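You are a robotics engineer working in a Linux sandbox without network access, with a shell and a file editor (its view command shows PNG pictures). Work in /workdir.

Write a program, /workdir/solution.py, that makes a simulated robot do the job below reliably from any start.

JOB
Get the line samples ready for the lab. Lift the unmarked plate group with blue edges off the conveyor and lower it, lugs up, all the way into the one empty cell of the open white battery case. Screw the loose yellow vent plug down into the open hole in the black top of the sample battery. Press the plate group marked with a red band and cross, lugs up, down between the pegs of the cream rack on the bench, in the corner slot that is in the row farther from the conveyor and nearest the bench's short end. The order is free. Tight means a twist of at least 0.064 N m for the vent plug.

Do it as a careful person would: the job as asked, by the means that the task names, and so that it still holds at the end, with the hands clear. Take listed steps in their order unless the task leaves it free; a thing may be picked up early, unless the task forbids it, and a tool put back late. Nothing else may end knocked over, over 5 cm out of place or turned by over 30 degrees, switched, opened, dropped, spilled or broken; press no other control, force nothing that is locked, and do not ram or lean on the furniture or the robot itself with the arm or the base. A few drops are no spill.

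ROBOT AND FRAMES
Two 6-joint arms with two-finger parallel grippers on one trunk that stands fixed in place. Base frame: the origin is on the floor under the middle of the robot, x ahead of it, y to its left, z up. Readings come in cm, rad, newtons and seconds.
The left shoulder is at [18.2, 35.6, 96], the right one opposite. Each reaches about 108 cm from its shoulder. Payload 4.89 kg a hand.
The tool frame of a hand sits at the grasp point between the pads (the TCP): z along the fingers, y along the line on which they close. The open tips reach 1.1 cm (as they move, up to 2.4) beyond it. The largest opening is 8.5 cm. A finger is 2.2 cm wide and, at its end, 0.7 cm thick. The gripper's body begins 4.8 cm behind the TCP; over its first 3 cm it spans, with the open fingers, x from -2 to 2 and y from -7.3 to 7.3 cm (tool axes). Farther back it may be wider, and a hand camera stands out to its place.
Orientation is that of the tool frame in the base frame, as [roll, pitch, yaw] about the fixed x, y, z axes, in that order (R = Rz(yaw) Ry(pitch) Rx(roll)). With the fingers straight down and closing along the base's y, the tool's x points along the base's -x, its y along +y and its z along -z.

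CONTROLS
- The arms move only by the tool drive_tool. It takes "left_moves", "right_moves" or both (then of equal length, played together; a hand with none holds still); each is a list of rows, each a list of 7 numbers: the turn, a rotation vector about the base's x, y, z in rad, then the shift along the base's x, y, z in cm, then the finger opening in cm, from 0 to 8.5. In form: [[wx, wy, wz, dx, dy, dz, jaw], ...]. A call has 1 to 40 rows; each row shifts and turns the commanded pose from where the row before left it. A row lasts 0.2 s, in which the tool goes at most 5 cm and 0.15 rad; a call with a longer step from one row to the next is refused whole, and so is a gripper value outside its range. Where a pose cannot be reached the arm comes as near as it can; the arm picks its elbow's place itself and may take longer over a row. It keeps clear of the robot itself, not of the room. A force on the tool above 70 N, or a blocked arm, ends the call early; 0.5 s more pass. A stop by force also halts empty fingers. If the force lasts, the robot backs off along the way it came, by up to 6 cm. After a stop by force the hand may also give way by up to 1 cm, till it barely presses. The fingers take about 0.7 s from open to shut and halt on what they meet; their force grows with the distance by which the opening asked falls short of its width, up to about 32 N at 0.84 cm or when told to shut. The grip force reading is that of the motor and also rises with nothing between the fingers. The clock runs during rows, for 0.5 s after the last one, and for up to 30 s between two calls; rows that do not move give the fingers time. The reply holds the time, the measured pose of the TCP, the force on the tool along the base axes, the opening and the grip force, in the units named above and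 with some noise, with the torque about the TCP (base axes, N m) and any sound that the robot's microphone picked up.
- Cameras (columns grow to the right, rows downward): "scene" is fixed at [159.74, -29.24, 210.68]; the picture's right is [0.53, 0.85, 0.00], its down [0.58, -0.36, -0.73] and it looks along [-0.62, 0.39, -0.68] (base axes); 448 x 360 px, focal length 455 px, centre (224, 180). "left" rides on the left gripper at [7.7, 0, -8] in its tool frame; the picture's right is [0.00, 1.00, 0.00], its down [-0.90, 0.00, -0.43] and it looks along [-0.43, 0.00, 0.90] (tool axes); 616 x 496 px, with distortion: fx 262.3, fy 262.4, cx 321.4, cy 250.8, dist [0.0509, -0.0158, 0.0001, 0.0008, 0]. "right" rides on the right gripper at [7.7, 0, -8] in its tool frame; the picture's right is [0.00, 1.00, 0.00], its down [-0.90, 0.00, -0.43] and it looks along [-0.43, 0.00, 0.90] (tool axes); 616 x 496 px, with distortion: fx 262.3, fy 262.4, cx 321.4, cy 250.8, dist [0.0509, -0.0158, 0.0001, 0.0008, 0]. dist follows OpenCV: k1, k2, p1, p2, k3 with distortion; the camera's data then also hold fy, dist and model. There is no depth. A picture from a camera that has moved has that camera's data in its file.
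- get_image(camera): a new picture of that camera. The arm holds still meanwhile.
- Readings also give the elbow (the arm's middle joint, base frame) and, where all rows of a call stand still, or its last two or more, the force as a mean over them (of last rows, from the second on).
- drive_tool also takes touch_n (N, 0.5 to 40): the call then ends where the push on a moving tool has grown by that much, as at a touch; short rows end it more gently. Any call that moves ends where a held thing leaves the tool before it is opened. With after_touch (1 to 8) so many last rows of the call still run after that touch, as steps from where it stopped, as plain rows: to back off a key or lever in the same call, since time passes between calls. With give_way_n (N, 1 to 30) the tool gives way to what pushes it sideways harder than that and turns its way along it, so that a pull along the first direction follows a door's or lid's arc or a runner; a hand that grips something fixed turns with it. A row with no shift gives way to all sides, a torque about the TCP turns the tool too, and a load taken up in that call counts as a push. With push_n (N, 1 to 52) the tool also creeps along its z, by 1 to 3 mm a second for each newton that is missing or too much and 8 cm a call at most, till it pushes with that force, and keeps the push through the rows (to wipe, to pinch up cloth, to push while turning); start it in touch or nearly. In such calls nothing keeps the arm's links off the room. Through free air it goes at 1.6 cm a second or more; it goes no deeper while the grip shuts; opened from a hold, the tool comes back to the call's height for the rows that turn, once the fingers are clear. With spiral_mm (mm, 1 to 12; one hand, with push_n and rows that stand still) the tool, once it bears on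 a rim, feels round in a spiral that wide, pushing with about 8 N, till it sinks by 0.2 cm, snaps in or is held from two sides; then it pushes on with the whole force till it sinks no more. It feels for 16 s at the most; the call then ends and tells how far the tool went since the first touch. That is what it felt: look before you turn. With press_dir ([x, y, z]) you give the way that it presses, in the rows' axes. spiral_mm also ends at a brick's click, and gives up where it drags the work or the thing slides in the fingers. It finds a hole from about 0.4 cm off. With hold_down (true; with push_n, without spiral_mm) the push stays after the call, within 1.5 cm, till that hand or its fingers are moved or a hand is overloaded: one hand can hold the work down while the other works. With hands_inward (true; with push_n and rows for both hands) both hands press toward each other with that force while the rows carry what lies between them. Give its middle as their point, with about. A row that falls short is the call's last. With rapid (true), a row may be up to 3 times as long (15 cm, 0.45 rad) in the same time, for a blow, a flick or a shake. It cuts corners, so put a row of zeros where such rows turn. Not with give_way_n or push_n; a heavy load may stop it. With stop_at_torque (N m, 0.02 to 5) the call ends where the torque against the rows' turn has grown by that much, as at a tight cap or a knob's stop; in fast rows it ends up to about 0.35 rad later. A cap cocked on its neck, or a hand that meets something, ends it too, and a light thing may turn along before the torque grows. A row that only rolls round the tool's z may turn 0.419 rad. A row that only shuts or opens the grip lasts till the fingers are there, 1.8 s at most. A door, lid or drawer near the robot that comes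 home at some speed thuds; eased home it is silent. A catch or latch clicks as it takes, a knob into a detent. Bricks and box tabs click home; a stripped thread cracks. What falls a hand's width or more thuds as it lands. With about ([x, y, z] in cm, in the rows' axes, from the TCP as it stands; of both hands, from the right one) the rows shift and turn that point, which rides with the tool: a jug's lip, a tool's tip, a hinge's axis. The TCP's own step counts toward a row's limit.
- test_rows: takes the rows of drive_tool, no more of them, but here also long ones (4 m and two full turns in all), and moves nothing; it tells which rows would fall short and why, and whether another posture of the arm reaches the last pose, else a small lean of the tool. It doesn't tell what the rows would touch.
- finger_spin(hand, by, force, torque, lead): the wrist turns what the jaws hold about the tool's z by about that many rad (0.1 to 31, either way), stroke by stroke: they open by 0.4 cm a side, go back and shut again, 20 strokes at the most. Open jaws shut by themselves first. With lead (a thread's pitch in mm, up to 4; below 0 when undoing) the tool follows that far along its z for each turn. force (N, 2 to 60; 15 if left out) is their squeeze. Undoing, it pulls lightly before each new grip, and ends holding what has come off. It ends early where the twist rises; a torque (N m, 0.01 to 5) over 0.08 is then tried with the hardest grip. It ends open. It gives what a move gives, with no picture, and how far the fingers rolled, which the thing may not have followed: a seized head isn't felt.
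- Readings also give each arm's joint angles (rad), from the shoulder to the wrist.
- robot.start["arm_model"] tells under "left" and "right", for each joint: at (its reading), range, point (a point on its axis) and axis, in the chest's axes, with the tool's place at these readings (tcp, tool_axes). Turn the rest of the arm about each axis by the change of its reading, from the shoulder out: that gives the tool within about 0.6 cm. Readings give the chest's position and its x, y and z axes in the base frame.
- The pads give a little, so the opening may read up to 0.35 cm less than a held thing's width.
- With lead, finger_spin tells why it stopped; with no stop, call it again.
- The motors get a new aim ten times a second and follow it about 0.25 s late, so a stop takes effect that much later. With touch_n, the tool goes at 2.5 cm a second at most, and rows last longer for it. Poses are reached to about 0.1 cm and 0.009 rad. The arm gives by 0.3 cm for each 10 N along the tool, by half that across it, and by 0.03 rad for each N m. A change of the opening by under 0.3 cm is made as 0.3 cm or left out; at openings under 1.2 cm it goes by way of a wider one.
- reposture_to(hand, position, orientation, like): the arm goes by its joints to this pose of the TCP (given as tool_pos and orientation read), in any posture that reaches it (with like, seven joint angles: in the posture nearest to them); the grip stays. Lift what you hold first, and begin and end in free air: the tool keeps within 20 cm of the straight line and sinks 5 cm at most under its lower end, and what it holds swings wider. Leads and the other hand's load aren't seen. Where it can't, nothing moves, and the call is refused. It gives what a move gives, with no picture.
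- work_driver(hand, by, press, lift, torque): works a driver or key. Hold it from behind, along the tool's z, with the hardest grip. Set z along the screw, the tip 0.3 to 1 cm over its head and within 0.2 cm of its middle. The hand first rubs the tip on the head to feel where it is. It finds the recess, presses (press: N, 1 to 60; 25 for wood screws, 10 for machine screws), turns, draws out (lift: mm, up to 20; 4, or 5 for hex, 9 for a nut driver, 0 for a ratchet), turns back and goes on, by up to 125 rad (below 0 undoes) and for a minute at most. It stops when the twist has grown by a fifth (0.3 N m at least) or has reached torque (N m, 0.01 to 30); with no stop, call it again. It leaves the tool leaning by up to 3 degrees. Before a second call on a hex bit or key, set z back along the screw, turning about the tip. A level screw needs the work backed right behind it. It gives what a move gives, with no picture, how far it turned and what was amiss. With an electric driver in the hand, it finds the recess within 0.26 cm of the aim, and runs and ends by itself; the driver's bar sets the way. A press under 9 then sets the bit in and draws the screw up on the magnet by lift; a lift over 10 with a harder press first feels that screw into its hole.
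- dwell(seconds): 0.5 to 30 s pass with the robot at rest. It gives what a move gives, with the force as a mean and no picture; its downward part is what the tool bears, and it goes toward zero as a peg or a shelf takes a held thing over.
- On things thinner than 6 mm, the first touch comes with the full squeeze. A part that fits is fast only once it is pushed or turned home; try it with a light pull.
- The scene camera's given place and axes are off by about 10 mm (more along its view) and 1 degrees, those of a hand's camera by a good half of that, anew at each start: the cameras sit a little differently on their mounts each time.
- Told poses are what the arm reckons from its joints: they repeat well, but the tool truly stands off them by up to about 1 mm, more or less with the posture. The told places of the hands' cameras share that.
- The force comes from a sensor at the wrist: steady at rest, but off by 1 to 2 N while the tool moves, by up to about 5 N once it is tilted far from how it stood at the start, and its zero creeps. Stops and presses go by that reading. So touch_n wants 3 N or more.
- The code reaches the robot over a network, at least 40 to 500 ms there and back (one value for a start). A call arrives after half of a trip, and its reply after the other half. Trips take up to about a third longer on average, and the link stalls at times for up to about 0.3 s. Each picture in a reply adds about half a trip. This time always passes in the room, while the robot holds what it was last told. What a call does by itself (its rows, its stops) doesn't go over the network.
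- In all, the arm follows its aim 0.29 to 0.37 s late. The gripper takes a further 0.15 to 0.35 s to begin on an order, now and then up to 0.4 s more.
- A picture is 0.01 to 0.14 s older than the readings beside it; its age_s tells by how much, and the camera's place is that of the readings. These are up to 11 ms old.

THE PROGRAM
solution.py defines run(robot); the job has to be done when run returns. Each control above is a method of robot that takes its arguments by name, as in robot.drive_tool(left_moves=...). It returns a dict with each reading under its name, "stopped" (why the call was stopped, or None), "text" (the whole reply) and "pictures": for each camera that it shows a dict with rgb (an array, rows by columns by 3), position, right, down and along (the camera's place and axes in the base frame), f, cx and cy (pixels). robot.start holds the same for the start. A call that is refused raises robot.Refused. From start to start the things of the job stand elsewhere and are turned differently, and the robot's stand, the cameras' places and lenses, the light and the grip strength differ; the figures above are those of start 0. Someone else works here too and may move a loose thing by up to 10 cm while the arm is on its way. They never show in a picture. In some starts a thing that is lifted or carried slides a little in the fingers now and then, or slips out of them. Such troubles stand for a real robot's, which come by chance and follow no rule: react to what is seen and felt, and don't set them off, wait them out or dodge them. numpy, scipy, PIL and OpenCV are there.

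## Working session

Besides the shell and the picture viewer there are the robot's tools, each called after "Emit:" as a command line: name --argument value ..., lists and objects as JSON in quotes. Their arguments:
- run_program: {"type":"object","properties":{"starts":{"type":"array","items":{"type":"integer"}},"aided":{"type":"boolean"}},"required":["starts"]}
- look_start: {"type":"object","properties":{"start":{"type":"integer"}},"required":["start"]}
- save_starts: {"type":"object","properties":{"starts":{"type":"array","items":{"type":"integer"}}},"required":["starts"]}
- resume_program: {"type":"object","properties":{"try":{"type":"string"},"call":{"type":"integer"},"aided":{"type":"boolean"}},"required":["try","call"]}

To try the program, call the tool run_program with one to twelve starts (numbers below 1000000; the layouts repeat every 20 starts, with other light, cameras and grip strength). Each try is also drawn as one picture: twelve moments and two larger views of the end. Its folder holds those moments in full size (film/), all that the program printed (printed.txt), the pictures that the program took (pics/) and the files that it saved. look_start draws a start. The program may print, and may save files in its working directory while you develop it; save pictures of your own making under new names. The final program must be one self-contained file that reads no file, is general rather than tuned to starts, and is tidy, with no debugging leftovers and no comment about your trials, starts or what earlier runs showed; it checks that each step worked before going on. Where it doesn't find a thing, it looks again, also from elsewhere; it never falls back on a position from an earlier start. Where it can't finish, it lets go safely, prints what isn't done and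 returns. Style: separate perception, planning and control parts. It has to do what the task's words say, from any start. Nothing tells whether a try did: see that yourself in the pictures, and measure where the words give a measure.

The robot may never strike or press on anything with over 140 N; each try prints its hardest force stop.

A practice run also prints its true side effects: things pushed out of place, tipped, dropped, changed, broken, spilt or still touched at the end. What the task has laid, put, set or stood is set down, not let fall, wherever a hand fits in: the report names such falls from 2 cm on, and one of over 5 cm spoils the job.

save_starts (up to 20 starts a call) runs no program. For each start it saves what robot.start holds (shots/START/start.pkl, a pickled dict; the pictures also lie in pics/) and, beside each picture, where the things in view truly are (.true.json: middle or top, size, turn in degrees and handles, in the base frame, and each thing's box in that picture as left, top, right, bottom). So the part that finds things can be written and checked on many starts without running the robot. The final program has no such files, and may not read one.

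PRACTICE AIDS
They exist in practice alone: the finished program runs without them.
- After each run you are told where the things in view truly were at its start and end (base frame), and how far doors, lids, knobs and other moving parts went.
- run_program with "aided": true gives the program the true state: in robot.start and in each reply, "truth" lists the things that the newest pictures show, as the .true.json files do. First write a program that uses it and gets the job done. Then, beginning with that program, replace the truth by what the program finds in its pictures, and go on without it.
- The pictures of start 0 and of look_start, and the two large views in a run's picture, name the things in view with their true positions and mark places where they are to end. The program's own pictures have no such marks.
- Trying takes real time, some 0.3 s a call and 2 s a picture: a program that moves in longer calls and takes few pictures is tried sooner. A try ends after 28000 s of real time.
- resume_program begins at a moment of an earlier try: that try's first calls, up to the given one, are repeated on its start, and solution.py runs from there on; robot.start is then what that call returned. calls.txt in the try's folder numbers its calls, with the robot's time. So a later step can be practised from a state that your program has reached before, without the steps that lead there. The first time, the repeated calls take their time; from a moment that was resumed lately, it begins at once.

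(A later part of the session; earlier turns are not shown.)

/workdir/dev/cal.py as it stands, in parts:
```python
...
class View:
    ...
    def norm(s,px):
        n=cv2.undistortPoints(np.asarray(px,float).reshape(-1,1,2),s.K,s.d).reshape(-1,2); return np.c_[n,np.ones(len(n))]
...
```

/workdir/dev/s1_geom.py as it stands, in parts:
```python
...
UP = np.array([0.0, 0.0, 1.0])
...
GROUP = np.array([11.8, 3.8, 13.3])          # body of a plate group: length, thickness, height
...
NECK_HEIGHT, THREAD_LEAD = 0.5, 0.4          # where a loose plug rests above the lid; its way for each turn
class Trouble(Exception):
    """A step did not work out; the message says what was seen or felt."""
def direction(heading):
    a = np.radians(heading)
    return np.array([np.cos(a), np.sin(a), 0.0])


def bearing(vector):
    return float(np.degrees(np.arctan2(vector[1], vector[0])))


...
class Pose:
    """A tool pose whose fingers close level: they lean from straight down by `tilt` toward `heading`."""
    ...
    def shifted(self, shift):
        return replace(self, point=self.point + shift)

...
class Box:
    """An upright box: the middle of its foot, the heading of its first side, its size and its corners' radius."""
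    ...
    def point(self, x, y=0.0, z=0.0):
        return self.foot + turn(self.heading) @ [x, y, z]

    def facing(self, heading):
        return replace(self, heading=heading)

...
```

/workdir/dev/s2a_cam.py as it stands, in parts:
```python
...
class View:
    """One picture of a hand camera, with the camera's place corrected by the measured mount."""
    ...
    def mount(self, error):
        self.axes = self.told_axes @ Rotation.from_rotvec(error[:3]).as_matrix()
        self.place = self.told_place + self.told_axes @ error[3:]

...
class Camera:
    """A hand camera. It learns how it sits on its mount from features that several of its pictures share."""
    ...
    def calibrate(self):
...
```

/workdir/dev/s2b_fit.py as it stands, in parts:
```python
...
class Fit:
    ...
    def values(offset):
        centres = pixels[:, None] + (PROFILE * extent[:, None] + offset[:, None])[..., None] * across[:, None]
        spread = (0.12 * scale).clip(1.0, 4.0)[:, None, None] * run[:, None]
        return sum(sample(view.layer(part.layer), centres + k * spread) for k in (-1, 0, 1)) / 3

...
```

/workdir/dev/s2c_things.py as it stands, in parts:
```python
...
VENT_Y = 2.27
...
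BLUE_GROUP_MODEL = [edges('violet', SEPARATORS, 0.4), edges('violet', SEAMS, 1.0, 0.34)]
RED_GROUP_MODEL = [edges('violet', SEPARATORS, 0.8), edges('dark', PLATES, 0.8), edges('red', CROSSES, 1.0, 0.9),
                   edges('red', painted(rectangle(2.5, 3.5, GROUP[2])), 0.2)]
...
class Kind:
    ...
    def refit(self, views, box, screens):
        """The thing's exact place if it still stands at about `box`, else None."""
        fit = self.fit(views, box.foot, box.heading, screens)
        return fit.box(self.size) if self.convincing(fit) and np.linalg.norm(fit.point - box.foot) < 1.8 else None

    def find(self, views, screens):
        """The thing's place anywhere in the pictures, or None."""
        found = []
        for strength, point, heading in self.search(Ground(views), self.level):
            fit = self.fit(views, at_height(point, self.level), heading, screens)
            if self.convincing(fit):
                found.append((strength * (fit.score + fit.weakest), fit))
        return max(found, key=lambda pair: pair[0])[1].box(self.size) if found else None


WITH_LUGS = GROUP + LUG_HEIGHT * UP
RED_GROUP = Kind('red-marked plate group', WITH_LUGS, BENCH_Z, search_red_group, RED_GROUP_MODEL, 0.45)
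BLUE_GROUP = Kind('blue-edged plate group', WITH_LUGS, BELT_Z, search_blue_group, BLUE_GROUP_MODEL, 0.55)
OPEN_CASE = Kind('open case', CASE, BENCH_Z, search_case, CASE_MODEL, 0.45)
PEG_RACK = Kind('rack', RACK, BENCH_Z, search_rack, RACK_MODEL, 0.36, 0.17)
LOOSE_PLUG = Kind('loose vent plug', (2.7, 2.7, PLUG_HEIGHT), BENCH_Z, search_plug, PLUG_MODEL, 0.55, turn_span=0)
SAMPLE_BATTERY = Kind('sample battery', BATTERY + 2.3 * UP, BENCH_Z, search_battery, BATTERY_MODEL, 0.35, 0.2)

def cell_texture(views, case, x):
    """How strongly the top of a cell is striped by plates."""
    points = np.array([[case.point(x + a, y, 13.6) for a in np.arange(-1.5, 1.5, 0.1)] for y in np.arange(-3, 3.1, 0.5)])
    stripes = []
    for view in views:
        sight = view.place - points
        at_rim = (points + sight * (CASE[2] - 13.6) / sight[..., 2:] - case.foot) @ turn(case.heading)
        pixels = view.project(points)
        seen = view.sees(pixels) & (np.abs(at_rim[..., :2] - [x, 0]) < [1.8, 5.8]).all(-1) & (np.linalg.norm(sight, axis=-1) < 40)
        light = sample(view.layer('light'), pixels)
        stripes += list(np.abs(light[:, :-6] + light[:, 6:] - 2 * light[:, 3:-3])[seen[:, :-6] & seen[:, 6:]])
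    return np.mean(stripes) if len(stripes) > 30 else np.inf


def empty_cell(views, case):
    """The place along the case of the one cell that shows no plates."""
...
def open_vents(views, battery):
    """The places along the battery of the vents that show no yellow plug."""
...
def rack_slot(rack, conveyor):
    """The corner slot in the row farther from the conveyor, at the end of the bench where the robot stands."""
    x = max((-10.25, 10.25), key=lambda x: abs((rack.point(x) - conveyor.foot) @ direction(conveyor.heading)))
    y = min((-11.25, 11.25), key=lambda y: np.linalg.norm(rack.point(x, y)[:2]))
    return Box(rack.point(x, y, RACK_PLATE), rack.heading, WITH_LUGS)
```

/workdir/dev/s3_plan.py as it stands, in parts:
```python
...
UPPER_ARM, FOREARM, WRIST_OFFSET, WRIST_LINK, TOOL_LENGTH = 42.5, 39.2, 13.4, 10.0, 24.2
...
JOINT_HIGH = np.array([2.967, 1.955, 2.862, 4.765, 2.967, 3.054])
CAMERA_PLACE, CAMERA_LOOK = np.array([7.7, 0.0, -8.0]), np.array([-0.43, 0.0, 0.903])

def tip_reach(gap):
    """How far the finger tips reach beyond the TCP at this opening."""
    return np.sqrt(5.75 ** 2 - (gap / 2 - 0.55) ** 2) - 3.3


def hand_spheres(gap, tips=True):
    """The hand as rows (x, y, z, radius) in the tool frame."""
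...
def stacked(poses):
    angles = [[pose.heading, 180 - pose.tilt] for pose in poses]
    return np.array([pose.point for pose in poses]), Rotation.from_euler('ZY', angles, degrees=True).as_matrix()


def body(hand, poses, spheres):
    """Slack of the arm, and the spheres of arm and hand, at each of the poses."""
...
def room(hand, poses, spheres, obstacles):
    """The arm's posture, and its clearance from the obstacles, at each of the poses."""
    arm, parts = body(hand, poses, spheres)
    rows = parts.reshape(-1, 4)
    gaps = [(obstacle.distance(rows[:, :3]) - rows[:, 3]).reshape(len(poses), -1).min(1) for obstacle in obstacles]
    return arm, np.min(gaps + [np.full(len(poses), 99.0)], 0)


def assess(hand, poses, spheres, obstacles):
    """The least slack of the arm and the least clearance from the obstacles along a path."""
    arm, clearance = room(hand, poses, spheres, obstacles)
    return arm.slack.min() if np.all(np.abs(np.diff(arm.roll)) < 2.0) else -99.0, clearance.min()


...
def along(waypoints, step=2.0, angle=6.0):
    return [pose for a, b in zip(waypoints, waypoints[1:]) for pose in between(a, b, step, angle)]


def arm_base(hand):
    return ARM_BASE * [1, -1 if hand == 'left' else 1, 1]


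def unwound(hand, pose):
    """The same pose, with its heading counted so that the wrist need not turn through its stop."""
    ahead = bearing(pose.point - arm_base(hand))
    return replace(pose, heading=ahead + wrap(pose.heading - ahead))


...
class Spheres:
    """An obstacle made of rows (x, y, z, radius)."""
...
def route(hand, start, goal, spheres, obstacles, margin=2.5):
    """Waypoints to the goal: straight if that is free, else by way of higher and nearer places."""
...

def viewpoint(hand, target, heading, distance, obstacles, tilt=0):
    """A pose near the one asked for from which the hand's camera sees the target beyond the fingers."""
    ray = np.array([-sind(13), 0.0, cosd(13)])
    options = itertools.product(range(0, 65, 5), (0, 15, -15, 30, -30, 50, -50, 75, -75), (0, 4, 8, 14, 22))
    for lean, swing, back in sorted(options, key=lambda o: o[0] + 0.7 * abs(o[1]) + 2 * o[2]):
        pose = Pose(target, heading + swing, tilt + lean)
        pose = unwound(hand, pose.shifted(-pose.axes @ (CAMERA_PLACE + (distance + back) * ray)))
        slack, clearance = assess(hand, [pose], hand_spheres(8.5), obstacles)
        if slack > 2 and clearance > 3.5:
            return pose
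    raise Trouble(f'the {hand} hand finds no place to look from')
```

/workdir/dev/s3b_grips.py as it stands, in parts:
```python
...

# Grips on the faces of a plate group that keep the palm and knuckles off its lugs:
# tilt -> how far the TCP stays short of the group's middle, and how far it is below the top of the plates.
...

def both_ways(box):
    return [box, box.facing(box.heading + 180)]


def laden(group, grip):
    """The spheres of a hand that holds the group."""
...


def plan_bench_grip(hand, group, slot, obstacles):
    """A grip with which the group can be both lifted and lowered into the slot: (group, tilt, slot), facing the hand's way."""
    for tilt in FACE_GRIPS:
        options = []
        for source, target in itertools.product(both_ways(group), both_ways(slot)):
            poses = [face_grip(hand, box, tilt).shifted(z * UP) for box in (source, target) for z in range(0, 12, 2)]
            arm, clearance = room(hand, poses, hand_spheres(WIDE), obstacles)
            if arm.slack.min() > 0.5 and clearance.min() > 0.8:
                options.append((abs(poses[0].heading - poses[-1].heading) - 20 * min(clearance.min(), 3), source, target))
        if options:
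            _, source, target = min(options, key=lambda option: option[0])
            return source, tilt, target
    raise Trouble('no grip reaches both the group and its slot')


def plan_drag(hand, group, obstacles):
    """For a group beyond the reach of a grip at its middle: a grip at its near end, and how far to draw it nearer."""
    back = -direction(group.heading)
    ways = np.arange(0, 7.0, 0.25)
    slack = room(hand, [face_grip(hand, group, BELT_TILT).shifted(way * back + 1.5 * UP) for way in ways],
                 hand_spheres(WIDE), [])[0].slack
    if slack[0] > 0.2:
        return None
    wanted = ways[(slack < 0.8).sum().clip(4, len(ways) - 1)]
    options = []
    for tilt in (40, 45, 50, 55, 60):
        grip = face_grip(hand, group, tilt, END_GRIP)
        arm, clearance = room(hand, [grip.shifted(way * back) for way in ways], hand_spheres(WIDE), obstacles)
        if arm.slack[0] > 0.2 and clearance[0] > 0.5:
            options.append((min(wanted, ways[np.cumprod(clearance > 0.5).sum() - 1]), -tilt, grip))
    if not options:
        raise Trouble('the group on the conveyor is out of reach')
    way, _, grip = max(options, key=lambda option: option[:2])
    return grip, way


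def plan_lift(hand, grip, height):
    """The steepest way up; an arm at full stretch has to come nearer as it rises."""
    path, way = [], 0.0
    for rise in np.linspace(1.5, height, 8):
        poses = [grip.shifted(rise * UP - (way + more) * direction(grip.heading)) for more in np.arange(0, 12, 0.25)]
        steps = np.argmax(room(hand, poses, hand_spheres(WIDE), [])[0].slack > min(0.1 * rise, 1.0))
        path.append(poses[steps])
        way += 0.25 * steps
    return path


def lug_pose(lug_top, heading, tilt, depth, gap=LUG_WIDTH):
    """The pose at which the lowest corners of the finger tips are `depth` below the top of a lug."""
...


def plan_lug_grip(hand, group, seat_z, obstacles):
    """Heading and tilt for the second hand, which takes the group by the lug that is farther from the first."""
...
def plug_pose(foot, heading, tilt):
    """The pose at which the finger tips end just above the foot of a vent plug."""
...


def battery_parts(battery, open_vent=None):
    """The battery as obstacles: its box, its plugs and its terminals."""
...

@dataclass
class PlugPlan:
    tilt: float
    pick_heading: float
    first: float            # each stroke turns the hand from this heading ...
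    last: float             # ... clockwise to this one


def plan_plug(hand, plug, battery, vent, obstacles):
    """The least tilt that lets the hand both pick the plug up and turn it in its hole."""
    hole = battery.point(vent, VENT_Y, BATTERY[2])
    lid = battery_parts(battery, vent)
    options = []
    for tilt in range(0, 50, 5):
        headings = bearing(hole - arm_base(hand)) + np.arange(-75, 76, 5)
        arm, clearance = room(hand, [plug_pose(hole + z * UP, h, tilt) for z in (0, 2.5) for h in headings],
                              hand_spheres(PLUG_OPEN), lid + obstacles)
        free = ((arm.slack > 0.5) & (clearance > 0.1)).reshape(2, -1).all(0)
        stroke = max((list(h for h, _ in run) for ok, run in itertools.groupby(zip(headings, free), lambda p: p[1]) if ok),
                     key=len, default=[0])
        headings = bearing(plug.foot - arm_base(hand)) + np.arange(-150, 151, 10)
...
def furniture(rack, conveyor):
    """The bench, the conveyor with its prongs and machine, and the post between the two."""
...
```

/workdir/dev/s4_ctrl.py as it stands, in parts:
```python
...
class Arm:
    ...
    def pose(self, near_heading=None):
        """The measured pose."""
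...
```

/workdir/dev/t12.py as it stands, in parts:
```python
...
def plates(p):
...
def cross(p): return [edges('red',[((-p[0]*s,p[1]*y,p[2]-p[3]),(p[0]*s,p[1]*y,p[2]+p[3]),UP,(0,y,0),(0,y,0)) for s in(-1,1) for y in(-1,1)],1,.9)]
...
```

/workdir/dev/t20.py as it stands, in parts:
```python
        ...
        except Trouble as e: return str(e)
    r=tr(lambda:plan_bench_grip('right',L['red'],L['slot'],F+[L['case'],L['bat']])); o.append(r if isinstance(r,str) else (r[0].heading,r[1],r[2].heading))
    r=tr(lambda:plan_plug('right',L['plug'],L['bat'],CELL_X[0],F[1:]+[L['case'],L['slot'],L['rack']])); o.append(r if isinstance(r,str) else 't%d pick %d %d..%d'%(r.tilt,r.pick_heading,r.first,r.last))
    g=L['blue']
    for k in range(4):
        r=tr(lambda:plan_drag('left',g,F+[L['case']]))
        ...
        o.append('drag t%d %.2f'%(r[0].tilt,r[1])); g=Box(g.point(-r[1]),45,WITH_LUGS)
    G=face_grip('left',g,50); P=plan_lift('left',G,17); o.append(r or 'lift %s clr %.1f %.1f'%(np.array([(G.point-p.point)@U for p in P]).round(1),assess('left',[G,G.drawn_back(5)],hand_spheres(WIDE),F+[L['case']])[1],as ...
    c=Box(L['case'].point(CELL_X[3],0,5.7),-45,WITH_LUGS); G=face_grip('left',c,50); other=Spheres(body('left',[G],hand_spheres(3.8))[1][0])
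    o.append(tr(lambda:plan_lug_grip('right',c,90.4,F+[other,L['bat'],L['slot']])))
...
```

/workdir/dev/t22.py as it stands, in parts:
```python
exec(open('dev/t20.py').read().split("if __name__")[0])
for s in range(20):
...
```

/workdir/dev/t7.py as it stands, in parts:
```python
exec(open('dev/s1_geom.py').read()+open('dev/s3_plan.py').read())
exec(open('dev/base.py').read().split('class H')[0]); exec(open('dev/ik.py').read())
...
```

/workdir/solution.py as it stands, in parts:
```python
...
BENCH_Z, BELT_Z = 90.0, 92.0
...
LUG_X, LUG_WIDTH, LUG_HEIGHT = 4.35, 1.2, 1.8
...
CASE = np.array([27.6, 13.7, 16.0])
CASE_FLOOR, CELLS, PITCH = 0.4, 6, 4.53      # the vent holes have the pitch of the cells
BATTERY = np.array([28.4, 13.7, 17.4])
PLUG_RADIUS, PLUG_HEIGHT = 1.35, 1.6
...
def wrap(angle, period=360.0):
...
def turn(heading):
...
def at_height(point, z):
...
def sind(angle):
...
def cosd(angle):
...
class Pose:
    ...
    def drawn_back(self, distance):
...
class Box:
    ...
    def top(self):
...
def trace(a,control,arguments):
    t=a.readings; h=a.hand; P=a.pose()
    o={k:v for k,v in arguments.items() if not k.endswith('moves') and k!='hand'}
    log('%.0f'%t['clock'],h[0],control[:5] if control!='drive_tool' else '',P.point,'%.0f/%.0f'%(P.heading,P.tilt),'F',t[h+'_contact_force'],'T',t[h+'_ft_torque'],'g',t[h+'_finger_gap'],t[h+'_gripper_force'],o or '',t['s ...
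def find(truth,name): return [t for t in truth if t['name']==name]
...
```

```bash
cd /workdir; python - <<'E'
p='dev/s3_plan.py'; s=open(p).read()
s=s.replace("""    ahead = bearing(pose.point - arm_base(hand))
    return""","""    out = pose.point - arm_base(hand)
    ahead = bearing(out) + (1 if hand == 'left' else -1) * np.degrees(np.arctan2(WRIST_OFFSET, np.hypot(*out[:2])))
    return""")
open(p,'w').write(s)
p='dev/s3b_grips.py'; s=open(p).read()
old=s[s.index("# Grips on the faces"):s.index("def both_ways")]
new='''# Grips on the faces of a plate group that keep the palm and knuckles off its lugs: the tilt,
# how far the TCP stays short of the group's middle, and how far it is below the top of the plates.
FACE_GRIPS = np.array([(20, 0.3, 1.3), (35, 0.3, 0.5), (45, 0.5, 0.15), (50, 0.7, 0.15), (55, 1.0, 0.0)])
WIDE, PLUG_OPEN, LUG_OPEN = 7.0, 3.7, 3.0    # finger openings round a group, the plug and a lug


def face_grip(hand, group, tilt):
    short, depth = (np.interp(abs(tilt), FACE_GRIPS[:, 0], FACE_GRIPS[:, k]) for k in (1, 2))
    return unwound(hand, Pose(group.point(-np.sign(tilt) * short, 0, GROUP[2] - depth), group.heading, tilt))


'''
s=s.replace(old,new)
old=s[s.index("def plan_bench_grip"):s.index("def plan_lift")]
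new='''def plan_bench_grip(hand, group, slot, obstacles):
    """A grip with which the group can be both lifted and lowered into the slot: (group, tilt, slot), facing the hand's way."""
    options = []
    for tilt, source, target in itertools.product((20, -20, 35, -35), both_ways(group), both_ways(slot)):
        poses = [face_grip(hand, box, tilt).shifted(z * UP) for box in (source, target) for z in range(0, 12, 2)]
        arm, clearance = room(hand, poses, hand_spheres(WIDE), obstacles)
        if arm.slack.min() > 0.5 and clearance.min() > 1.2:
            options.append((abs(tilt) + 5 * (tilt < 0) + 0.01 * abs(poses[0].heading - poses[-1].heading), source, tilt, target))
    if not options:
        raise Trouble('no grip reaches both the group and its slot')
    return min(options, key=lambda option: option[0])[1:]


def plan_belt_grip(hand, group, obstacles):
    """A grip at the middle of the group on the conveyor, or None. Its tilt leaves the far lug free for the other hand."""
    for tilt in range(50, 56):
        grip = face_grip(hand, group, tilt)
        slack, clearance = assess(hand, [grip], hand_spheres(WIDE), obstacles)
        if slack > 0.4 and clearance > 1.0:
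            return grip
    return None


def plan_drag(hand, group, obstacles, way=5.0):
    """For a group beyond reach: a grip at its near end, and the poses that draw it nearer along the prongs."""
    options = []
    for tilt, short, skew in itertools.product(range(40, 59, 2), (5.5, 5.9, 6.3), (0, -4, 4)):
        grip = unwound(hand, Pose(group.point(-short, 0, GROUP[2] - 0.9), group.heading + skew, tilt))
        path = [Pose(grip.point + 0.8 * UP * (0 < d < way) - d * direction(group.heading), grip.heading, tilt - 2 * d)
                for d in np.linspace(0, way, 9)]
        slack, clearance = assess(hand, path, hand_spheres(WIDE), obstacles)
        options.append((min(slack, 0.6) + min(slack, clearance - 0.5, 0.6) - 0.3 * short - 0.04 * abs(skew), slack, clearance, path))
    _, slack, clearance, path = max(options, key=lambda option: option[0])
    if slack < 0 or clearance < 0.3:
        raise Trouble('the group on the conveyor is out of reach')
    return path


'''
s=s.replace(old,new)
s=s.replace("for rise in np.linspace(1.5, height, 8):","for rise in np.linspace(1.5, height, 8):").replace("slack > min(0.1 * rise, 1.0))","slack > min(0.2 + 0.1 * rise, 1.0))")
open(p,'w').write(s)
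p='dev/t20.py'; s=open(p).read()
s=s.replace("F+[L['case'],L['bat']])); o.append(r if isinstance(r,str) else (r[0]","F+[L['case']]+battery_parts(L['bat']))); o.append(r if isinstance(r,str) else (r[0]")
old=s[s.index("    for k in range(4):"):s.index("o.append(r or 'lift")]
new='''    while (G:=plan_belt_grip('left',g,F+[L['case']])) is None:
        P=plan_drag('left',g,F+[L['case']]); o.append('drag t%d h%d b%.1f %.1f/%.1f'%(P[0].tilt,P[0].heading,(g.foot-P[0].point)@U,*assess('left',P,hand_spheres(WIDE),F+[L['case']]))); g=Box(g.point(-5),45,WITH_LUGS)
    r=None; o.append(G.tilt); P=plan_lift('left',G,17); '''
s=s.replace(old,new).replace("G=face_grip('left',c,50)","G=face_grip('left',c,G.tilt)")
open(p,'w').write(s)
E
python dev/t20.py
```

```text
0 (45, 20, 45) t10 pick 67 45..-24 53 lift [0.5 1.5 2.5 3.8 4.7 5.8 7.  8.5] clr 5.4 1.6 (np.float64(44.99999999999999), 25) 0.3s
1 (45, 20, 45) t0 pick 63 47..-22 52 lift [0.5 1.5 2.8 4.  5.  6.2 7.8 9.2] clr 5.1 1.6 (np.float64(45.00000000000001), 20) 0.3s
2 (45, 20, 45) t5 pick 53 42..-27 52 lift [0.5 1.5 2.8 4.  5.  6.2 7.8 9.2] clr 5.1 1.6 (np.float64(45.0), 25) 0.3s
3 (45, 20, 45) t0 pick 111 62..-7 50 lift [0. 0. 0. 0. 0. 0. 0. 0.] clr 5.7 1.6 (np.float64(45.00000000000001), 20) 0.3s
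4 (45, -20, 225) t5 pick 73 39..-30 52 lift [0.5 1.5 2.8 4.  5.  6.2 7.8 9.2] clr 5.1 1.6 (np.float64(44.99999999999999), 25) 0.3s
5 (45, 20, 45) t35 pick 23 18..-31 52 lift [0.5 1.5 2.8 4.  5.  6.2 7.8 9.2] clr 2.7 1.6 (np.float64(44.999999999999986), 35) 0.3s
6 (45, 20, 45) t5 pick 97 58..-11 50 lift [0.  0.  0.  0.  0.8 2.  3.3 4.7] clr 5.2 1.6 (np.float64(45.000000000000014), 20) 0.3s
7 (45, 20, 45) t0 pick 79 39..-30 drag t56 h45 b5.5 0.7/2.5 53 lift [ 0.5  1.7  3.   4.5  5.8  7.   8.5 10.3] clr 3.6 1.6 (np.float64(45.0), 30) 0.4s
8 (45, 20, 45) t10 pick 91 60..-9 50 lift [0. 0. 0. 0. 0. 0. 0. 0.] clr 5.7 1.6 (np.float64(45.0), 15) 0.3s
9 (45, 20, 45) t25 pick 9 15..-54 drag t56 h45 b5.5 0.7/4.7 53 lift [ 0.5  1.7  3.   4.5  5.8  7.   8.5 10.3] clr 4.8 1.6 (np.float64(45.00000000000001), 20) 0.4s
10 (45, 20, 45) t0 pick 123 56..-13 52 lift [0.5 1.5 2.8 4.  5.  6.2 7.8 9.2] clr 5.1 1.6 (np.float64(45.00000000000001), 25) 0.3s
11 (45, 20, 45) t0 pick 93 48..-21 52 lift [0.5 1.5 2.8 4.  5.  6.2 7.8 9.2] clr 5.1 1.6 (np.float64(45.00000000000001), 20) 0.3s
12 (45, 20, 45) t5 pick 59 27..-42 drag t56 h45 b5.5 0.7/4.8 53 lift [ 0.5  1.7  3.   4.5  5.8  7.   8.5 10.3] clr 5.2 1.6 (np.float64(45.0), 20) 0.4s
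13 (45, 20, 45) t0 pick 77 36..-33 50 lift [0.  0.  0.  0.  0.8 2.  3.3 4.7] clr 5.2 1.6 (np.float64(44.99999999999999), 20) 0.3s
14 (45, 20, 45) t0 pick 93 49..-20 52 lift [0.5 1.5 2.8 4.  5.  6.2 7.8 9.2] clr 5.1 1.6 (np.float64(45.0), 20) 0.3s
15 (225, -20, 225) t10 pick 93 55..-14 52 lift [0.5 1.5 2.8 4.  5.  6.2 7.8 9.2] clr 5.1 1.6 (np.float64(45.0), 15) 0.3s
16 (45, 20, 45) t15 pick 43 31..-38 52 lift [0.5 1.5 2.8 4.  5.  6.2 7.8 9.2] clr 3.4 1.6 (np.float64(44.99999999999999), 30) 0.3s
17 (45, 20, 45) t0 pick 47 63..-6 50 lift [0.  0.  0.  0.  0.8 2.  3.3 4.7] clr 5.2 1.6 (np.float64(45.0), 25) 0.3s
18 (45, 20, 45) t0 pick 89 45..-24 drag t50 h41 b5.5 0.7/1.5 drag t40 h45 b5.5 1.0/4.8 50 lift [0.  0.  0.  0.5 1.7 3.3 5.  6.7] clr 1.9 1.6 (np.float64(44.99999999999999), 35) 0.5s
19 (45, 20, 45) t10 pick 57 35..-34 50 lift [0.  0.  0.  0.  0.8 2.  3.3 4.7] clr 5.2 1.6 (np.float64(45.0), 25) 0.3s
```

```bash
cd /workdir; sed -i 's/way=5.0/way=5.5/' dev/s3b_grips.py; python - <<'E'
p='dev/s3_plan.py'; s=open(p).read()
old=s[s.index("def viewpoint("):]
new='''def viewpoint(hand, target, heading, tilt, distance, spheres, obstacles, screens):
    """A pose near the one asked for from which the hand's camera sees the target beyond the fingers."""
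    ray = np.array([-sind(13), 0.0, cosd(13)])
    options = itertools.product(range(-10, 65, 5), (0, 15, -15, 30, -30, 50, -50, 75, -75), (0, 4, 8, 14, 22))
    for lean, swing, back in sorted(options, key=lambda o: abs(o[0]) + 0.7 * abs(o[1]) + 2 * o[2]):
        pose = Pose(target, heading + swing, tilt + lean)
        sight = target - np.linspace(4, distance + back, 12)[:, None] * (pose.axes @ ray)
        if all(screen.distance(sight).min() > 1.2 for screen in screens):
            pose = unwound(hand, replace(pose, point=sight[-1] - pose.axes @ CAMERA_PLACE))
            slack, clearance = assess(hand, [pose], spheres, obstacles)
            if slack > 2 and clearance > 3.5:
                return pose
    raise Trouble(f'the {hand} hand finds no place to look from')


'''
s=s.replace(old,new).replace("CAMERA_PLACE, CAMERA_LOOK = np.array([7.7, 0.0, -8.0]), np.array([-0.43, 0.0, 0.903])","CAMERA_PLACE = np.array([7.7, 0.0, -8.0])")
open(p,'w').write(s)
p='dev/s2c_things.py'; s=open(p).read()
s=s.replace('''def cell_texture(''','''@dataclass
class Hold:
    """How a thing sits in a hand: its foot and axes in the tool frame."""
    point: np.ndarray
    axes: np.ndarray

    @classmethod
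    def of(cls, point, axes, tcp, tool_axes):
        return cls((point - tcp) @ tool_axes, tool_axes.T @ axes)

    def seen_from(self, tcp, tool_axes):
        return tcp + tool_axes @ self.point, tool_axes @ self.axes

    def pose_for(self, hand, box):
        """The tool pose at which the thing stands upright as `box`."""
        axes = turn(box.heading) @ self.axes.T
        return unwound(hand, Pose.of(box.foot - axes @ self.point, axes, 0.0))


def cell_texture(''')
open(p,'w').write(s)
E
cat > dev/s4_ctrl.py <<'E'
# ======================================================================================================
# Control
# ======================================================================================================

class Arm:
    """One arm. The robot takes steps, not places, so each move starts from the measured pose."""

    def __init__(self, robot, hand, readings):
        self.robot, self.hand, self.readings = robot, hand, readings
        self.jaw = 8.5

    def reading(self, name):
        return np.array(self.readings[f'{self.hand}_{name}'], float)

    @property
    def frame(self):
        return self.reading('tool_pos'), Rotation.from_euler('xyz', self.reading('orientation')).as_matrix()

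    @property
    def pose(self):
        return unwound(self.hand, Pose.of(*self.frame, 0.0))

    @property
    def gap(self):
        return float(self.reading('finger_gap'))

    def holds(self, width):
        return self.jaw < width - 0.3 and -0.45 < self.gap - width < 0.3

    def call(self, control, **arguments):
        try:
            self.readings.update(getattr(self.robot, control)(**arguments))
        except self.robot.Refused as refusal:
            raise Trouble(f'the robot refused a move: {refusal}') from refusal

    def drive(self, turns, shifts, **options):
        """Plays rows; returns whether an asked-for touch ended them."""
        rows = np.c_[turns, shifts, np.full(len(shifts), self.jaw)]
        for first in range(0, len(rows), 40):
            self.call('drive_tool', **{f'{self.hand}_moves': rows[first:first + 40].tolist()}, **options)
            stopped = self.readings['stopped']
            if stopped and 'touch_n' in options and 'as was asked' in stopped:
                return True
            if stopped and 'spiral_mm' not in options:
                raise Trouble(f'the {self.hand} hand {stopped}')
        return False

    def move(self, waypoints, step=4.5, **options):
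        points, axes = stacked(along([self.pose, *waypoints], step, min(7.0, 2 * step + 1)))
        point, first = self.frame
        turns = Rotation.from_matrix(axes @ np.vstack([first[None], axes[:-1]]).transpose(0, 2, 1)).as_rotvec()
        return self.drive(turns, np.diff(np.vstack([point, points]), axis=0), **options)

    def reach(self, waypoints, step=4.5, tolerance=0.1):
        """Moves through free air and makes sure of the end."""
        def miss():
            return np.linalg.norm(self.pose.point - waypoints[-1].point)

        self.move(waypoints, step)
        if tolerance < miss() < 1.5:
            self.move(waypoints[-1:], step)
        if miss() > max(tolerance, 0.4):
            raise Trouble(f'the {self.hand} hand fell {miss():.1f} cm short of its aim')

    def shift(self, vector, step=1.0, **options):
        count = int(np.linalg.norm(vector) / step) + 1
        return self.drive(np.zeros((count, 3)), np.tile(vector / count, (count, 1)), **options)

    def swing(self, centre, angle, sink=0.0):
        """Turns the hand about an upright axis through `centre`."""
        count = int(abs(angle) / 4) + 1
        points = [centre + turn(angle * t) @ (self.frame[0] - centre) - sink * t * UP for t in np.linspace(0, 1, count + 1)]
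        self.drive(np.tile(np.radians(angle / count) * UP, (count, 1)), np.diff(points, axis=0))

    def grip(self, jaw):
        self.jaw = jaw
        self.drive(np.zeros((4, 3)), np.zeros((4, 3)))

    def feel(self):
        """The force and the torque at rest."""
        self.call('dwell', seconds=0.6)
        return np.array([self.reading('contact_force'), self.reading('ft_torque')])


E
cat > dev/s5_job.py <<'E'
# ======================================================================================================
# The workplace: what has been seen, and how the hands get about in it
# ======================================================================================================

PARKED = {'left': Pose(np.array([38.0, 55.0, 130.0]), 0, 0), 'right': Pose(np.array([38.0, -40.0, 130.0]), 0, 0)}
SURVEY = {  # x, y, z, heading, tilt: views of the hand's side of the room that overlap and differ in direction
    'right': [(50, -20, 136, 0, 0), (48, -8, 130, 75, -15), (66, -6, 126, 45, 0),
              (80, -30, 128, 0, 15), (70, -36, 130, -60, 10), (52, -16, 127, -115, -10)],
    'left': [(52, 26, 134, 0, 0), (50, 14, 128, -115, -15), (64, 20, 126, -55, -10),
             (66, 24, 126, 70, -5), (76, 32, 125, 35, 25), (80, 46, 124, 0, 25)]}
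IN_SIGHT = {'right': [SAMPLE_BATTERY, OPEN_CASE, RED_GROUP, PEG_RACK, LOOSE_PLUG], 'left': [OPEN_CASE, BLUE_GROUP]}
CLOSE_LOOKS = {  # the height looked at, the distance, the tilt, and the headings from the arm's own direction
    RED_GROUP: (10, 23, 10, (65, 0)), BLUE_GROUP: (9, 23, 35, (8, 33)), OPEN_CASE: (16, 23, 0, (-20, 45)),
    PEG_RACK: (2, 27, 0, (-30, 40)), LOOSE_PLUG: (1, 24, 5, (-30, 30)), SAMPLE_BATTERY: (18, 23, 0, (-40, 40))}


def other(hand):
    return 'left' if hand == 'right' else 'right'


class Workplace:
    def __init__(self, robot):
        readings = dict(robot.start)
        self.robot = robot
        self.arms = {hand: Arm(robot, hand, readings) for hand in PARKED}
        self.cameras = {hand: Camera() for hand in PARKED}
        self.shapes = {hand: hand_spheres(8.5) for hand in PARKED}
        self.places = {}
        self.conveyor = None

    def screens(self, *without):
        return [box for kind, box in self.places.items() if kind not in (PEG_RACK, LOOSE_PLUG, *without)]

    def obstacles(self, hand, *without):
        things = [part for kind, box in self.places.items() if kind not in without
                  for part in (battery_parts(box) if kind is SAMPLE_BATTERY else [box])]
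        second = body(other(hand), [self.arms[other(hand)].pose], self.shapes[other(hand)])[1][0]
        return furniture(self.places.get(PEG_RACK), self.conveyor) + things + [Spheres(second)]

    def go(self, hand, goal, step=4.5, tolerance=1.0):
        arm = self.arms[hand]
        arm.reach(route(hand, arm.pose, unwound(hand, goal), self.shapes[hand], self.obstacles(hand)), step, tolerance)

    def open(self, hand, jaw):
        """Sets the opening of an empty hand for its next move."""
        self.arms[hand].jaw = jaw
        self.shapes[hand] = hand_spheres(jaw)

    def park(self, hand):
        if np.linalg.norm(self.arms[hand].pose.point - PARKED[hand].point) > 2:
            self.go(hand, PARKED[hand])

    def picture(self, hand):
        view = View(self.robot.get_image(camera=hand)['pictures'][hand], self.arms[hand].gap)
        view.mount(self.cameras[hand].error)
        return view

    def survey(self, hand, kinds, again=0):
        """Looks over the hand's side of the room, on each further go from other places."""
        self.park(other(hand))
        self.open(hand, 8.5)
        views = []
        for *point, heading, tilt in SURVEY[hand]:
            shift = min(again, 1) * (4 * UP + 5 * direction(180 + 60 * (-1) ** again))
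            self.go(hand, Pose(np.array(point) + shift, heading + 6 * again * (-1) ** again, tilt))
            views.append(self.picture(hand))
            self.cameras[hand].add(views[-1])
        self.cameras[hand].calibrate()
        found = set()
        for kind in kinds:
            if box := kind.find(views, self.screens(kind)):
                self.note(kind, box)
                found.add(kind)
        return found

    def note(self, kind, box):
        if kind is not SAMPLE_BATTERY:
            box = min(both_ways(box), key=lambda way: abs(wrap(way.heading - bearing(box.foot))))
        self.places[kind] = box
        if kind is BLUE_GROUP and self.conveyor is None:
            self.conveyor = box
        return box

    def look(self, hand, target, distance, tilt, headings, screens):
        views = []
        for heading in headings:
            self.go(hand, viewpoint(hand, target, bearing(target - arm_base(hand)) + heading, tilt, distance,
                                    self.shapes[hand], self.obstacles(hand), screens))
            views.append(self.picture(hand))
        return views

    def locate(self, hand, kind, spot=lambda box: box.foot):
        """The exact place of a thing and close pictures of it. What has gone from its place is searched for anew."""
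        height, distance, tilt, headings = CLOSE_LOOKS[kind]
        lost = kind not in self.places
        for attempt in range(5):
            if lost and not self.survey(hand, [kind], attempt + 1):
                continue
            screens = self.screens(kind)
            views = self.look(hand, at_height(spot(self.places[kind]), kind.level + height), distance, tilt,
                              np.add(headings, 6 * attempt * (-1) ** attempt), screens)
            if box := kind.refit(views, self.places[kind], screens):
                return self.note(kind, box), views
            box = kind.find(views, screens)
            lost = box is None
            if box:
                self.note(kind, box)
        raise Trouble(f'the {kind.name} was not found')

    def confirm(self, hand, kind, screens=()):
        """A last look, from where the hand is, that a thing still stands where it was found."""
        box = kind.refit([self.picture(hand)], self.places[kind], [*self.screens(kind), *screens])
        if box is None or np.linalg.norm(box.foot - self.places[kind].foot) > 0.6:
            raise Trouble(f'the {kind.name} is no longer where it was')


# ======================================================================================================
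# The job
# ======================================================================================================

STIFFNESS = 67.0            # of a hand across its fingers, in N for each cm
TIGHT = 0.064               # N m


class Step:
    """One of the three parts of the job."""
    title, hand, kind, width = '', 'right', None, GROUP[1]

    def __init__(self, place):
        self.place, self.arm = place, place.arms[self.hand]
        self.hold = None            # how the thing sits in the hand
        self.way_out = []           # the poses by which it was lifted

    def take(self, box, grip, hover, opening):
        """Closes the hand on the thing at `box`, after a last look from `hover`."""
        self.place.open(self.hand, opening)
        self.place.go(self.hand, hover, tolerance=0.2)
        self.place.confirm(self.hand, self.kind)
        if self.arm.move([grip], 1.0, touch_n=6):
            self.arm.move([hover], 1.0)
            raise Trouble(f'the fingers met something on their way to the {self.kind.name}')
        self.arm.grip(0)
        self.way_out = [hover, grip]
        self.check_hold()
        self.hold = Hold.of(box.foot, turn(box.heading), grip.point, grip.axes)

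    def check_hold(self):
        if not self.arm.holds(self.width):
            raise Trouble(f'the {self.kind.name} is not in the fingers, which are {self.arm.gap:.1f} cm apart')

    def lift(self, path, shape):
        self.way_out = self.way_out[-1:] + path
        self.arm.move(path[:2], 0.7)
        self.check_hold()
        self.arm.move(path[2:], 1.5)
        self.check_hold()
        self.place.shapes[self.hand] = shape
        self.stood = self.place.places.pop(self.kind)

    def carry(self, goal):
        self.place.go(self.hand, goal, step=2.5, tolerance=0.15)
        self.check_hold()

    def let_go(self, opening, away):
        self.place.open(self.hand, opening)
        self.arm.grip(opening)
        self.hold = None
        self.arm.shift(away, 1.5)


class GroupStep(Step):
    def held(self):
        """The held group's foot and axes."""
        return self.hold.seen_from(*self.arm.frame)

    def held_box(self):
        foot, axes = self.held()
        return Box(foot, bearing(axes[:, 0]), WITH_LUGS)

    def measure_hold(self, views, screens=()):
        """The group may have slid or turned between the fingers."""
        fit = fit_edges(views, self.held_model, *self.held(), [1.0, 0.2, 1.0, 0, 6, 0], screens)
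        if fit.samples < 20 or fit.score < 0.4:
            raise Trouble(f'the {self.kind.name} does not show in the hand as it should')
        self.hold = Hold.of(fit.point, fit.axes, *self.arm.frame)

    def enter(self, pocket, rim_z):
        """Feels the foot of the held group in past the rim of a pocket; each touch tells which way to move over."""
        above = self.hold.pose_for(self.hand, replace(pocket, foot=at_height(pocket.foot, rim_z + 0.8)))
        for _ in range(8):
            self.arm.reach([above], 1.0, 0.05)
            free = self.arm.feel()
            if not self.arm.shift(-3.0 * UP, 0.3, touch_n=4):
                return
            force, torque = self.arm.feel() - free
            foot, axes = self.held()
            above = above.shifted(sidestep(force, torque, foot - self.arm.frame[0], axes))
            self.check_hold()
            self.arm.shift((above.point[2] - self.arm.frame[0][2]) * UP)
        raise Trouble(f'the {self.kind.name} does not go in')


def sidestep(force, torque, foot, axes):
    """A small level step away from where the foot of a group, at `foot` from the TCP, has touched."""
    if np.hypot(*force[:2]) > 0.6 * abs(force[2]):
        return 0.2 * direction(bearing(force))
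    contact = np.array([foot[2] * force[0] - 100 * torque[1], foot[2] * force[1] + 100 * torque[0], 0]) / max(force[2], 1.0)
    side = ((contact - at_height(foot, 0)) @ axes)[:2] / (GROUP[:2] / 2)
    return -0.22 * axes[:, :2] @ np.where(np.abs(side) >= 0.6 * np.abs(side).max(), np.sign(side), 0)


class RackRedGroup(GroupStep):
    title, kind, held_model = 'press the red-marked plate group into the rack', RED_GROUP, RED_GROUP_MODEL + BLUE_GROUP_MODEL

    def do(self):
        place, arm = self.place, self.arm
        place.park('left')
        rack, _ = place.locate('right', PEG_RACK, lambda box: rack_slot(box, place.conveyor).foot)
        group, _ = place.locate('right', RED_GROUP)
        group, tilt, slot = plan_bench_grip('right', group, rack_slot(rack, place.conveyor),
                                            place.obstacles('right', RED_GROUP))
        grip = face_grip('right', group, tilt)
        self.take(group, grip, grip.shifted(8 * UP), WIDE)
        self.lift([grip.shifted(rise * UP) for rise in (1.5, 3, 10)], laden(group, grip))
        self.carry(self.hold.pose_for('right', replace(slot, foot=at_height(slot.foot, rack.top[2] + 3))))
        self.measure_hold([place.picture('right')])
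        self.enter(slot, rack.top[2])
        arm.shift((slot.foot[2] - self.held()[0][2] - 1.0) * UP, 0.5, touch_n=20)
        if self.held()[0][2] > slot.foot[2] + 0.6:
            raise Trouble('the red-marked plate group stops short of the bottom of its slot')
        self.let_go(6.0, 8 * UP)
        place.places[RED_GROUP] = slot


class LoadBlueGroup(GroupStep):
    title, hand, kind, held_model = 'lower the blue-edged plate group into the case', 'left', BLUE_GROUP, BLUE_GROUP_MODEL

    def do(self):
        place = self.place
        place.park('right')
        cell = self.find_cell()
        group, grip = self.within_reach()
        self.take(group, grip, grip.drawn_back(5).shifted(2 * UP), WIDE)
        self.lift(plan_lift('left', grip, cell.foot[2] + CASE[2] + 3 - group.foot[2]), laden(group, grip))
        rim_z = place.places[OPEN_CASE].top[2]
        self.carry(self.hold.pose_for('left', replace(cell, foot=at_height(cell.foot, rim_z + 2.5))))
        self.line_up(cell)
        self.enter(cell, rim_z)
        pose = self.arm.pose
        lowest = pose.point[2] - tip_reach(GROUP[1]) * cosd(pose.tilt) - 1.1 * sind(pose.tilt)
        if self.arm.shift((rim_z + 0.6 - lowest) * UP, 0.5, touch_n=10):
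            raise Trouble('the blue-edged plate group sticks in the cell')
        self.hand_over(cell)

    def find_cell(self):
        case, views = self.place.locate('left', OPEN_CASE)
        foot = case.point(empty_cell(views, case), 0, CASE_FLOOR)
        return min(both_ways(Box(foot, case.heading + 90, WITH_LUGS)),
                   key=lambda way: abs(wrap(way.heading - bearing(foot - arm_base('left')))))

    def within_reach(self):
        """The group on the conveyor and a grip for it. If it stands too far off, it is first drawn nearer."""
        for _ in range(3):
            group, _ = self.place.locate('left', BLUE_GROUP)
            obstacles = self.place.obstacles('left', BLUE_GROUP)
            if grip := plan_belt_grip('left', group, obstacles):
                return group, grip
            path = plan_drag('left', group, obstacles)
            self.take(group, path[0], path[0].drawn_back(2).shifted(4 * UP), WIDE)
            self.arm.move(path[1:], 0.7, touch_n=30)
            self.place.places[BLUE_GROUP] = replace(group, foot=group.foot + at_height(self.arm.pose.point - path[0].point, 0))
            self.let_go(WIDE, 4 * UP - 3 * direction(group.heading))
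        raise Trouble('the group on the conveyor stays out of reach')

    def line_up(self, cell):
        """The second hand looks at the hanging group and the case together."""
        place = self.place
        place.open('right', 8.5)
        views = place.look('right', at_height(cell.foot, BENCH_Z + CASE[2] + 4), 26, 25, (-10, 25), [])
        self.measure_hold(views + [place.picture('left')])
        case = OPEN_CASE.refit(views, place.places[OPEN_CASE], [self.held_box(), *place.screens(OPEN_CASE)])

    def hand_over(self, cell):
        """The fingers that hold the faces do not fit into the cell, so the second hand lowers the group by a lug."""
        place, second = self.place, self.place.arms['right']
        group = self.held_box()
        heading, tilt = plan_lug_grip('right', group, cell.foot[2], place.obstacles('right', OPEN_CASE))
        grip = lug_pose(group.point(LUG_X, 0, WITH_LUGS[2]), heading, tilt, 1.2)
        place.open('right', LUG_OPEN)
        place.go('right', grip.shifted(3 * UP).drawn_back(3), tolerance=0.2)
        self.measure_hold([place.picture('left'), place.picture('right')], [place.places[OPEN_CASE]])
        group = self.held_box()
        grip = lug_pose(group.point(LUG_X, 0, WITH_LUGS[2]), heading, tilt, 1.2)
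        second.reach([grip.shifted(2 * UP)], 1.5)
        if second.move([grip], 0.5, touch_n=5):
            raise Trouble('the second hand met something on its way to the lug')
        second.grip(0)
        if not second.holds(LUG_WIDTH):
            raise Trouble('the second hand missed the lug')
        self.let_go(5.5, -8 * self.arm.frame[1][:, 2])
        second.shift((cell.foot[2] - group.foot[2] - 0.5) * UP - 0.2 * direction(cell.heading), 0.4, touch_n=14)
        second.feel()
        second.grip(LUG_WIDTH + 0.5)
        second.shift(4 * UP)


class ScrewInPlug(Step):
    title, kind, width = 'screw the vent plug into the sample battery', LOOSE_PLUG, 2 * PLUG_RADIUS

    def do(self):
        place, arm = self.place, self.arm
        place.park('left')
        battery, views = place.locate('right', SAMPLE_BATTERY)
        vents = open_vents(views, battery)
        if len(vents) != 1:
            raise Trouble(f'the battery shows {len(vents)} open holes')
        plug, _ = place.locate('right', LOOSE_PLUG)
        plan = plan_plug('right', plug, battery, vents[0], place.obstacles('right', LOOSE_PLUG, SAMPLE_BATTERY))
        grip = unwound('right', plug_pose(plug.foot, plan.pick_heading, plan.tilt))
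        self.take(plug.facing(grip.heading), grip, grip.shifted(6 * UP), PLUG_OPEN + 1)
        squeeze = self.width - 0.84 * min(1.0, 20 / float(arm.reading('gripper_force')))
        self.lift([grip.shifted(rise * UP) for rise in (1.5, 3, 21)], hand_spheres(self.width))
        hole = battery.point(vents[0], VENT_Y, BATTERY[2])
        self.carry(self.hold.pose_for('right', Box(hole + 3.5 * UP, plan.first, plug.size)))
        place.confirm('right', SAMPLE_BATTERY)
        arm.reach([self.hold.pose_for('right', Box(hole + 1.5 * UP, plan.first, plug.size))], 1.0, 0.05)
        if not arm.shift(-1.8 * UP, 0.15, touch_n=4):
            raise Trouble('the plug met no neck')
        self.screw(hole, plan, squeeze)
        self.let_go(PLUG_OPEN, 4 * UP)

    def screw(self, axis, plan, squeeze):
        """Turns stroke by stroke until the plug stands against the fingers with more than the twist asked for."""
        arm, span, tight = self.arm, plan.first - plan.last, 0
        for stroke in range(int(900 / span)):
            arm.grip(squeeze)
            self.check_hold()
            arm.swing(axis, -span, THREAD_LEAD * span / 360 if stroke * span < 300 else 0)
            loaded, lever = arm.feel(), arm.frame[0] - axis
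            arm.grip(PLUG_OPEN)
            force, torque = loaded - arm.feel()
            twist = torque[2] + np.cross(lever, force)[2] / 100
            tight = tight + 1 if twist > 1.4 * TIGHT else 0
            if tight == 2:
                return
            arm.swing(axis, span)
        raise Trouble('the plug does not come tight')


def run(robot):
    place = Workplace(robot)
    for hand in ('right', 'left'):
        place.survey(hand, IN_SIGHT[hand])
    for step in (RackRedGroup, ScrewInPlug, LoadBlueGroup):
        try:
            step(place).do()
        except Trouble as trouble:
            print(trouble)
            return
    for hand in PARKED:
        place.park(hand)
E
cat > dev/dbg.py <<'E'


import pickle,builtins,time,sys,traceback
np.set_printoptions(precision=2,suppress=True,linewidth=200)
_log=open("log.txt","w"); _shots=[]; _truth={}; _st={}
def log(*a,**k): builtins.print(*a,**k,file=_log,flush=True)
def print(*a): builtins.print(*a); log('PRINT',*a)
def _who(): return '/'.join([f.name for f in traceback.extract_stack() if f.name not in('_who','call','_call','drive','<module>','run','_run','do','_pic','_fit','<lambda>','<listcomp>')][-3:])
_c=Arm.call
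def _call(a,control,**arguments):
    _c(a,control,**arguments)
    t=a.readings; h=a.hand; P=a.pose; _st['n']=_st.get('n',0)+1
    o={k:v for k,v in arguments.items() if not k.endswith('moves') and k not in('hand','seconds')}
    s=t['stopped'] or ''; s='TOUCH' if 'as was asked' in s else s[:90]
    log('#%d %.0f'%(_st['n'],t['clock']),h[0],_who(),P.point,'%.0f/%.1f'%(P.heading,P.tilt),'F',np.round(t[h+'_contact_force'],1),'T',np.array(t[h+'_ft_torque']),'g',t[h+'_finger_gap'],t[h+'_gripper_force'],o or '',s,*[l for l in t['text'].split('\n') if not l.startswith(('left','right','clock','chest','stopped'))])
Arm.call=_call
def _pic(self,hand):
    r=self.robot.get_image(camera=hand); _st['n']=_st.get('n',0)+1; v=View(r['pictures'][hand],self.arms[hand].gap); v.mount(self.cameras[hand].error)
    p=dict(r['pictures'][hand]); p['rgb']=cv2.imencode('.png',np.asarray(p['rgb']))[1]
    for t in r.get('truth',[]): _truth[t['name']]=t
    _st['truth']=r.get('truth',[]); v.index=len(_shots)
    _shots.append(dict(name=_who(),hand=hand,pic=p,truth=r.get('truth',[]),gap=self.arms[hand].gap,frames={h:a.frame for h,a in self.arms.items()},error=self.cameras[hand].error))
    return v
Workplace.picture=_pic
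_f=fit_edges; _fits=[]
def fit_edges(views,model,point,axes,spans,screens=(),**k):
    f=_f(views,model,point,axes,spans,screens,**k); w=_who()
    _fits.append(dict(who=w,views=[v.index for v in views],point=point,axes=axes,spans=spans,fit=(f.point,f.axes,f.score)))
    if 'find' not in w or f.score>.3:
        near=[t for t in list(_st['truth'])+list(_truth.values()) if 'foot_top_z' in t and 'white' not in t['name']]
        c=lambda t:f.point+f.axes[:,2]*t['size'][2]/2
        t=min(near,key=lambda t:np.linalg.norm(t['centre']-c(t))+(t not in _st['truth'])*.5,default=None)
        e='' if t is None or np.linalg.norm(t['centre']-c(t))>3 else 'ERR %s %s %.1f tilt %s'%(t['name'][:9],(c(t)-t['centre'])@f.axes,wrap(bearing(f.axes[:,0])-t['yaw'],90),t['tilt'])
        log('  fit',w.replace('/fit_edges',''),[v.index for v in views],f.point,'%.1f pitch %.1f'%(bearing(f.axes[:,0]),np.degrees(-f.axes[2,0])),'moved',(f.point-point)@f.axes,'%.2f/%.2f/%d'%(f.score,f.weakest,f.samples),e)
    return f
_r=run
def run(robot):
    try: _r(robot)
    except Exception: log(traceback.format_exc()); raise
    finally: pickle.dump((_shots,_fits),open('shots.pkl','wb'))
E
cat > dev/b.sh <<'E'
#!/bin/bash
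cd /workdir; cat dev/s[1-5]*.py dev/dbg.py $@ > solution.py; python -m pyflakes solution.py 2>/dev/null | head; python -c "import ast;ast.parse(open('solution.py').read())"
E
chmod +x dev/b.sh; ls dev/s[1-5]*.py; dev/b.sh
```

```text
dev/s1_geom.py
dev/s2a_cam.py
dev/s2b_fit.py
dev/s2c_things.py
dev/s3_plan.py
dev/s3b_grips.py
dev/s4_ctrl.py
dev/s5_job.py
```

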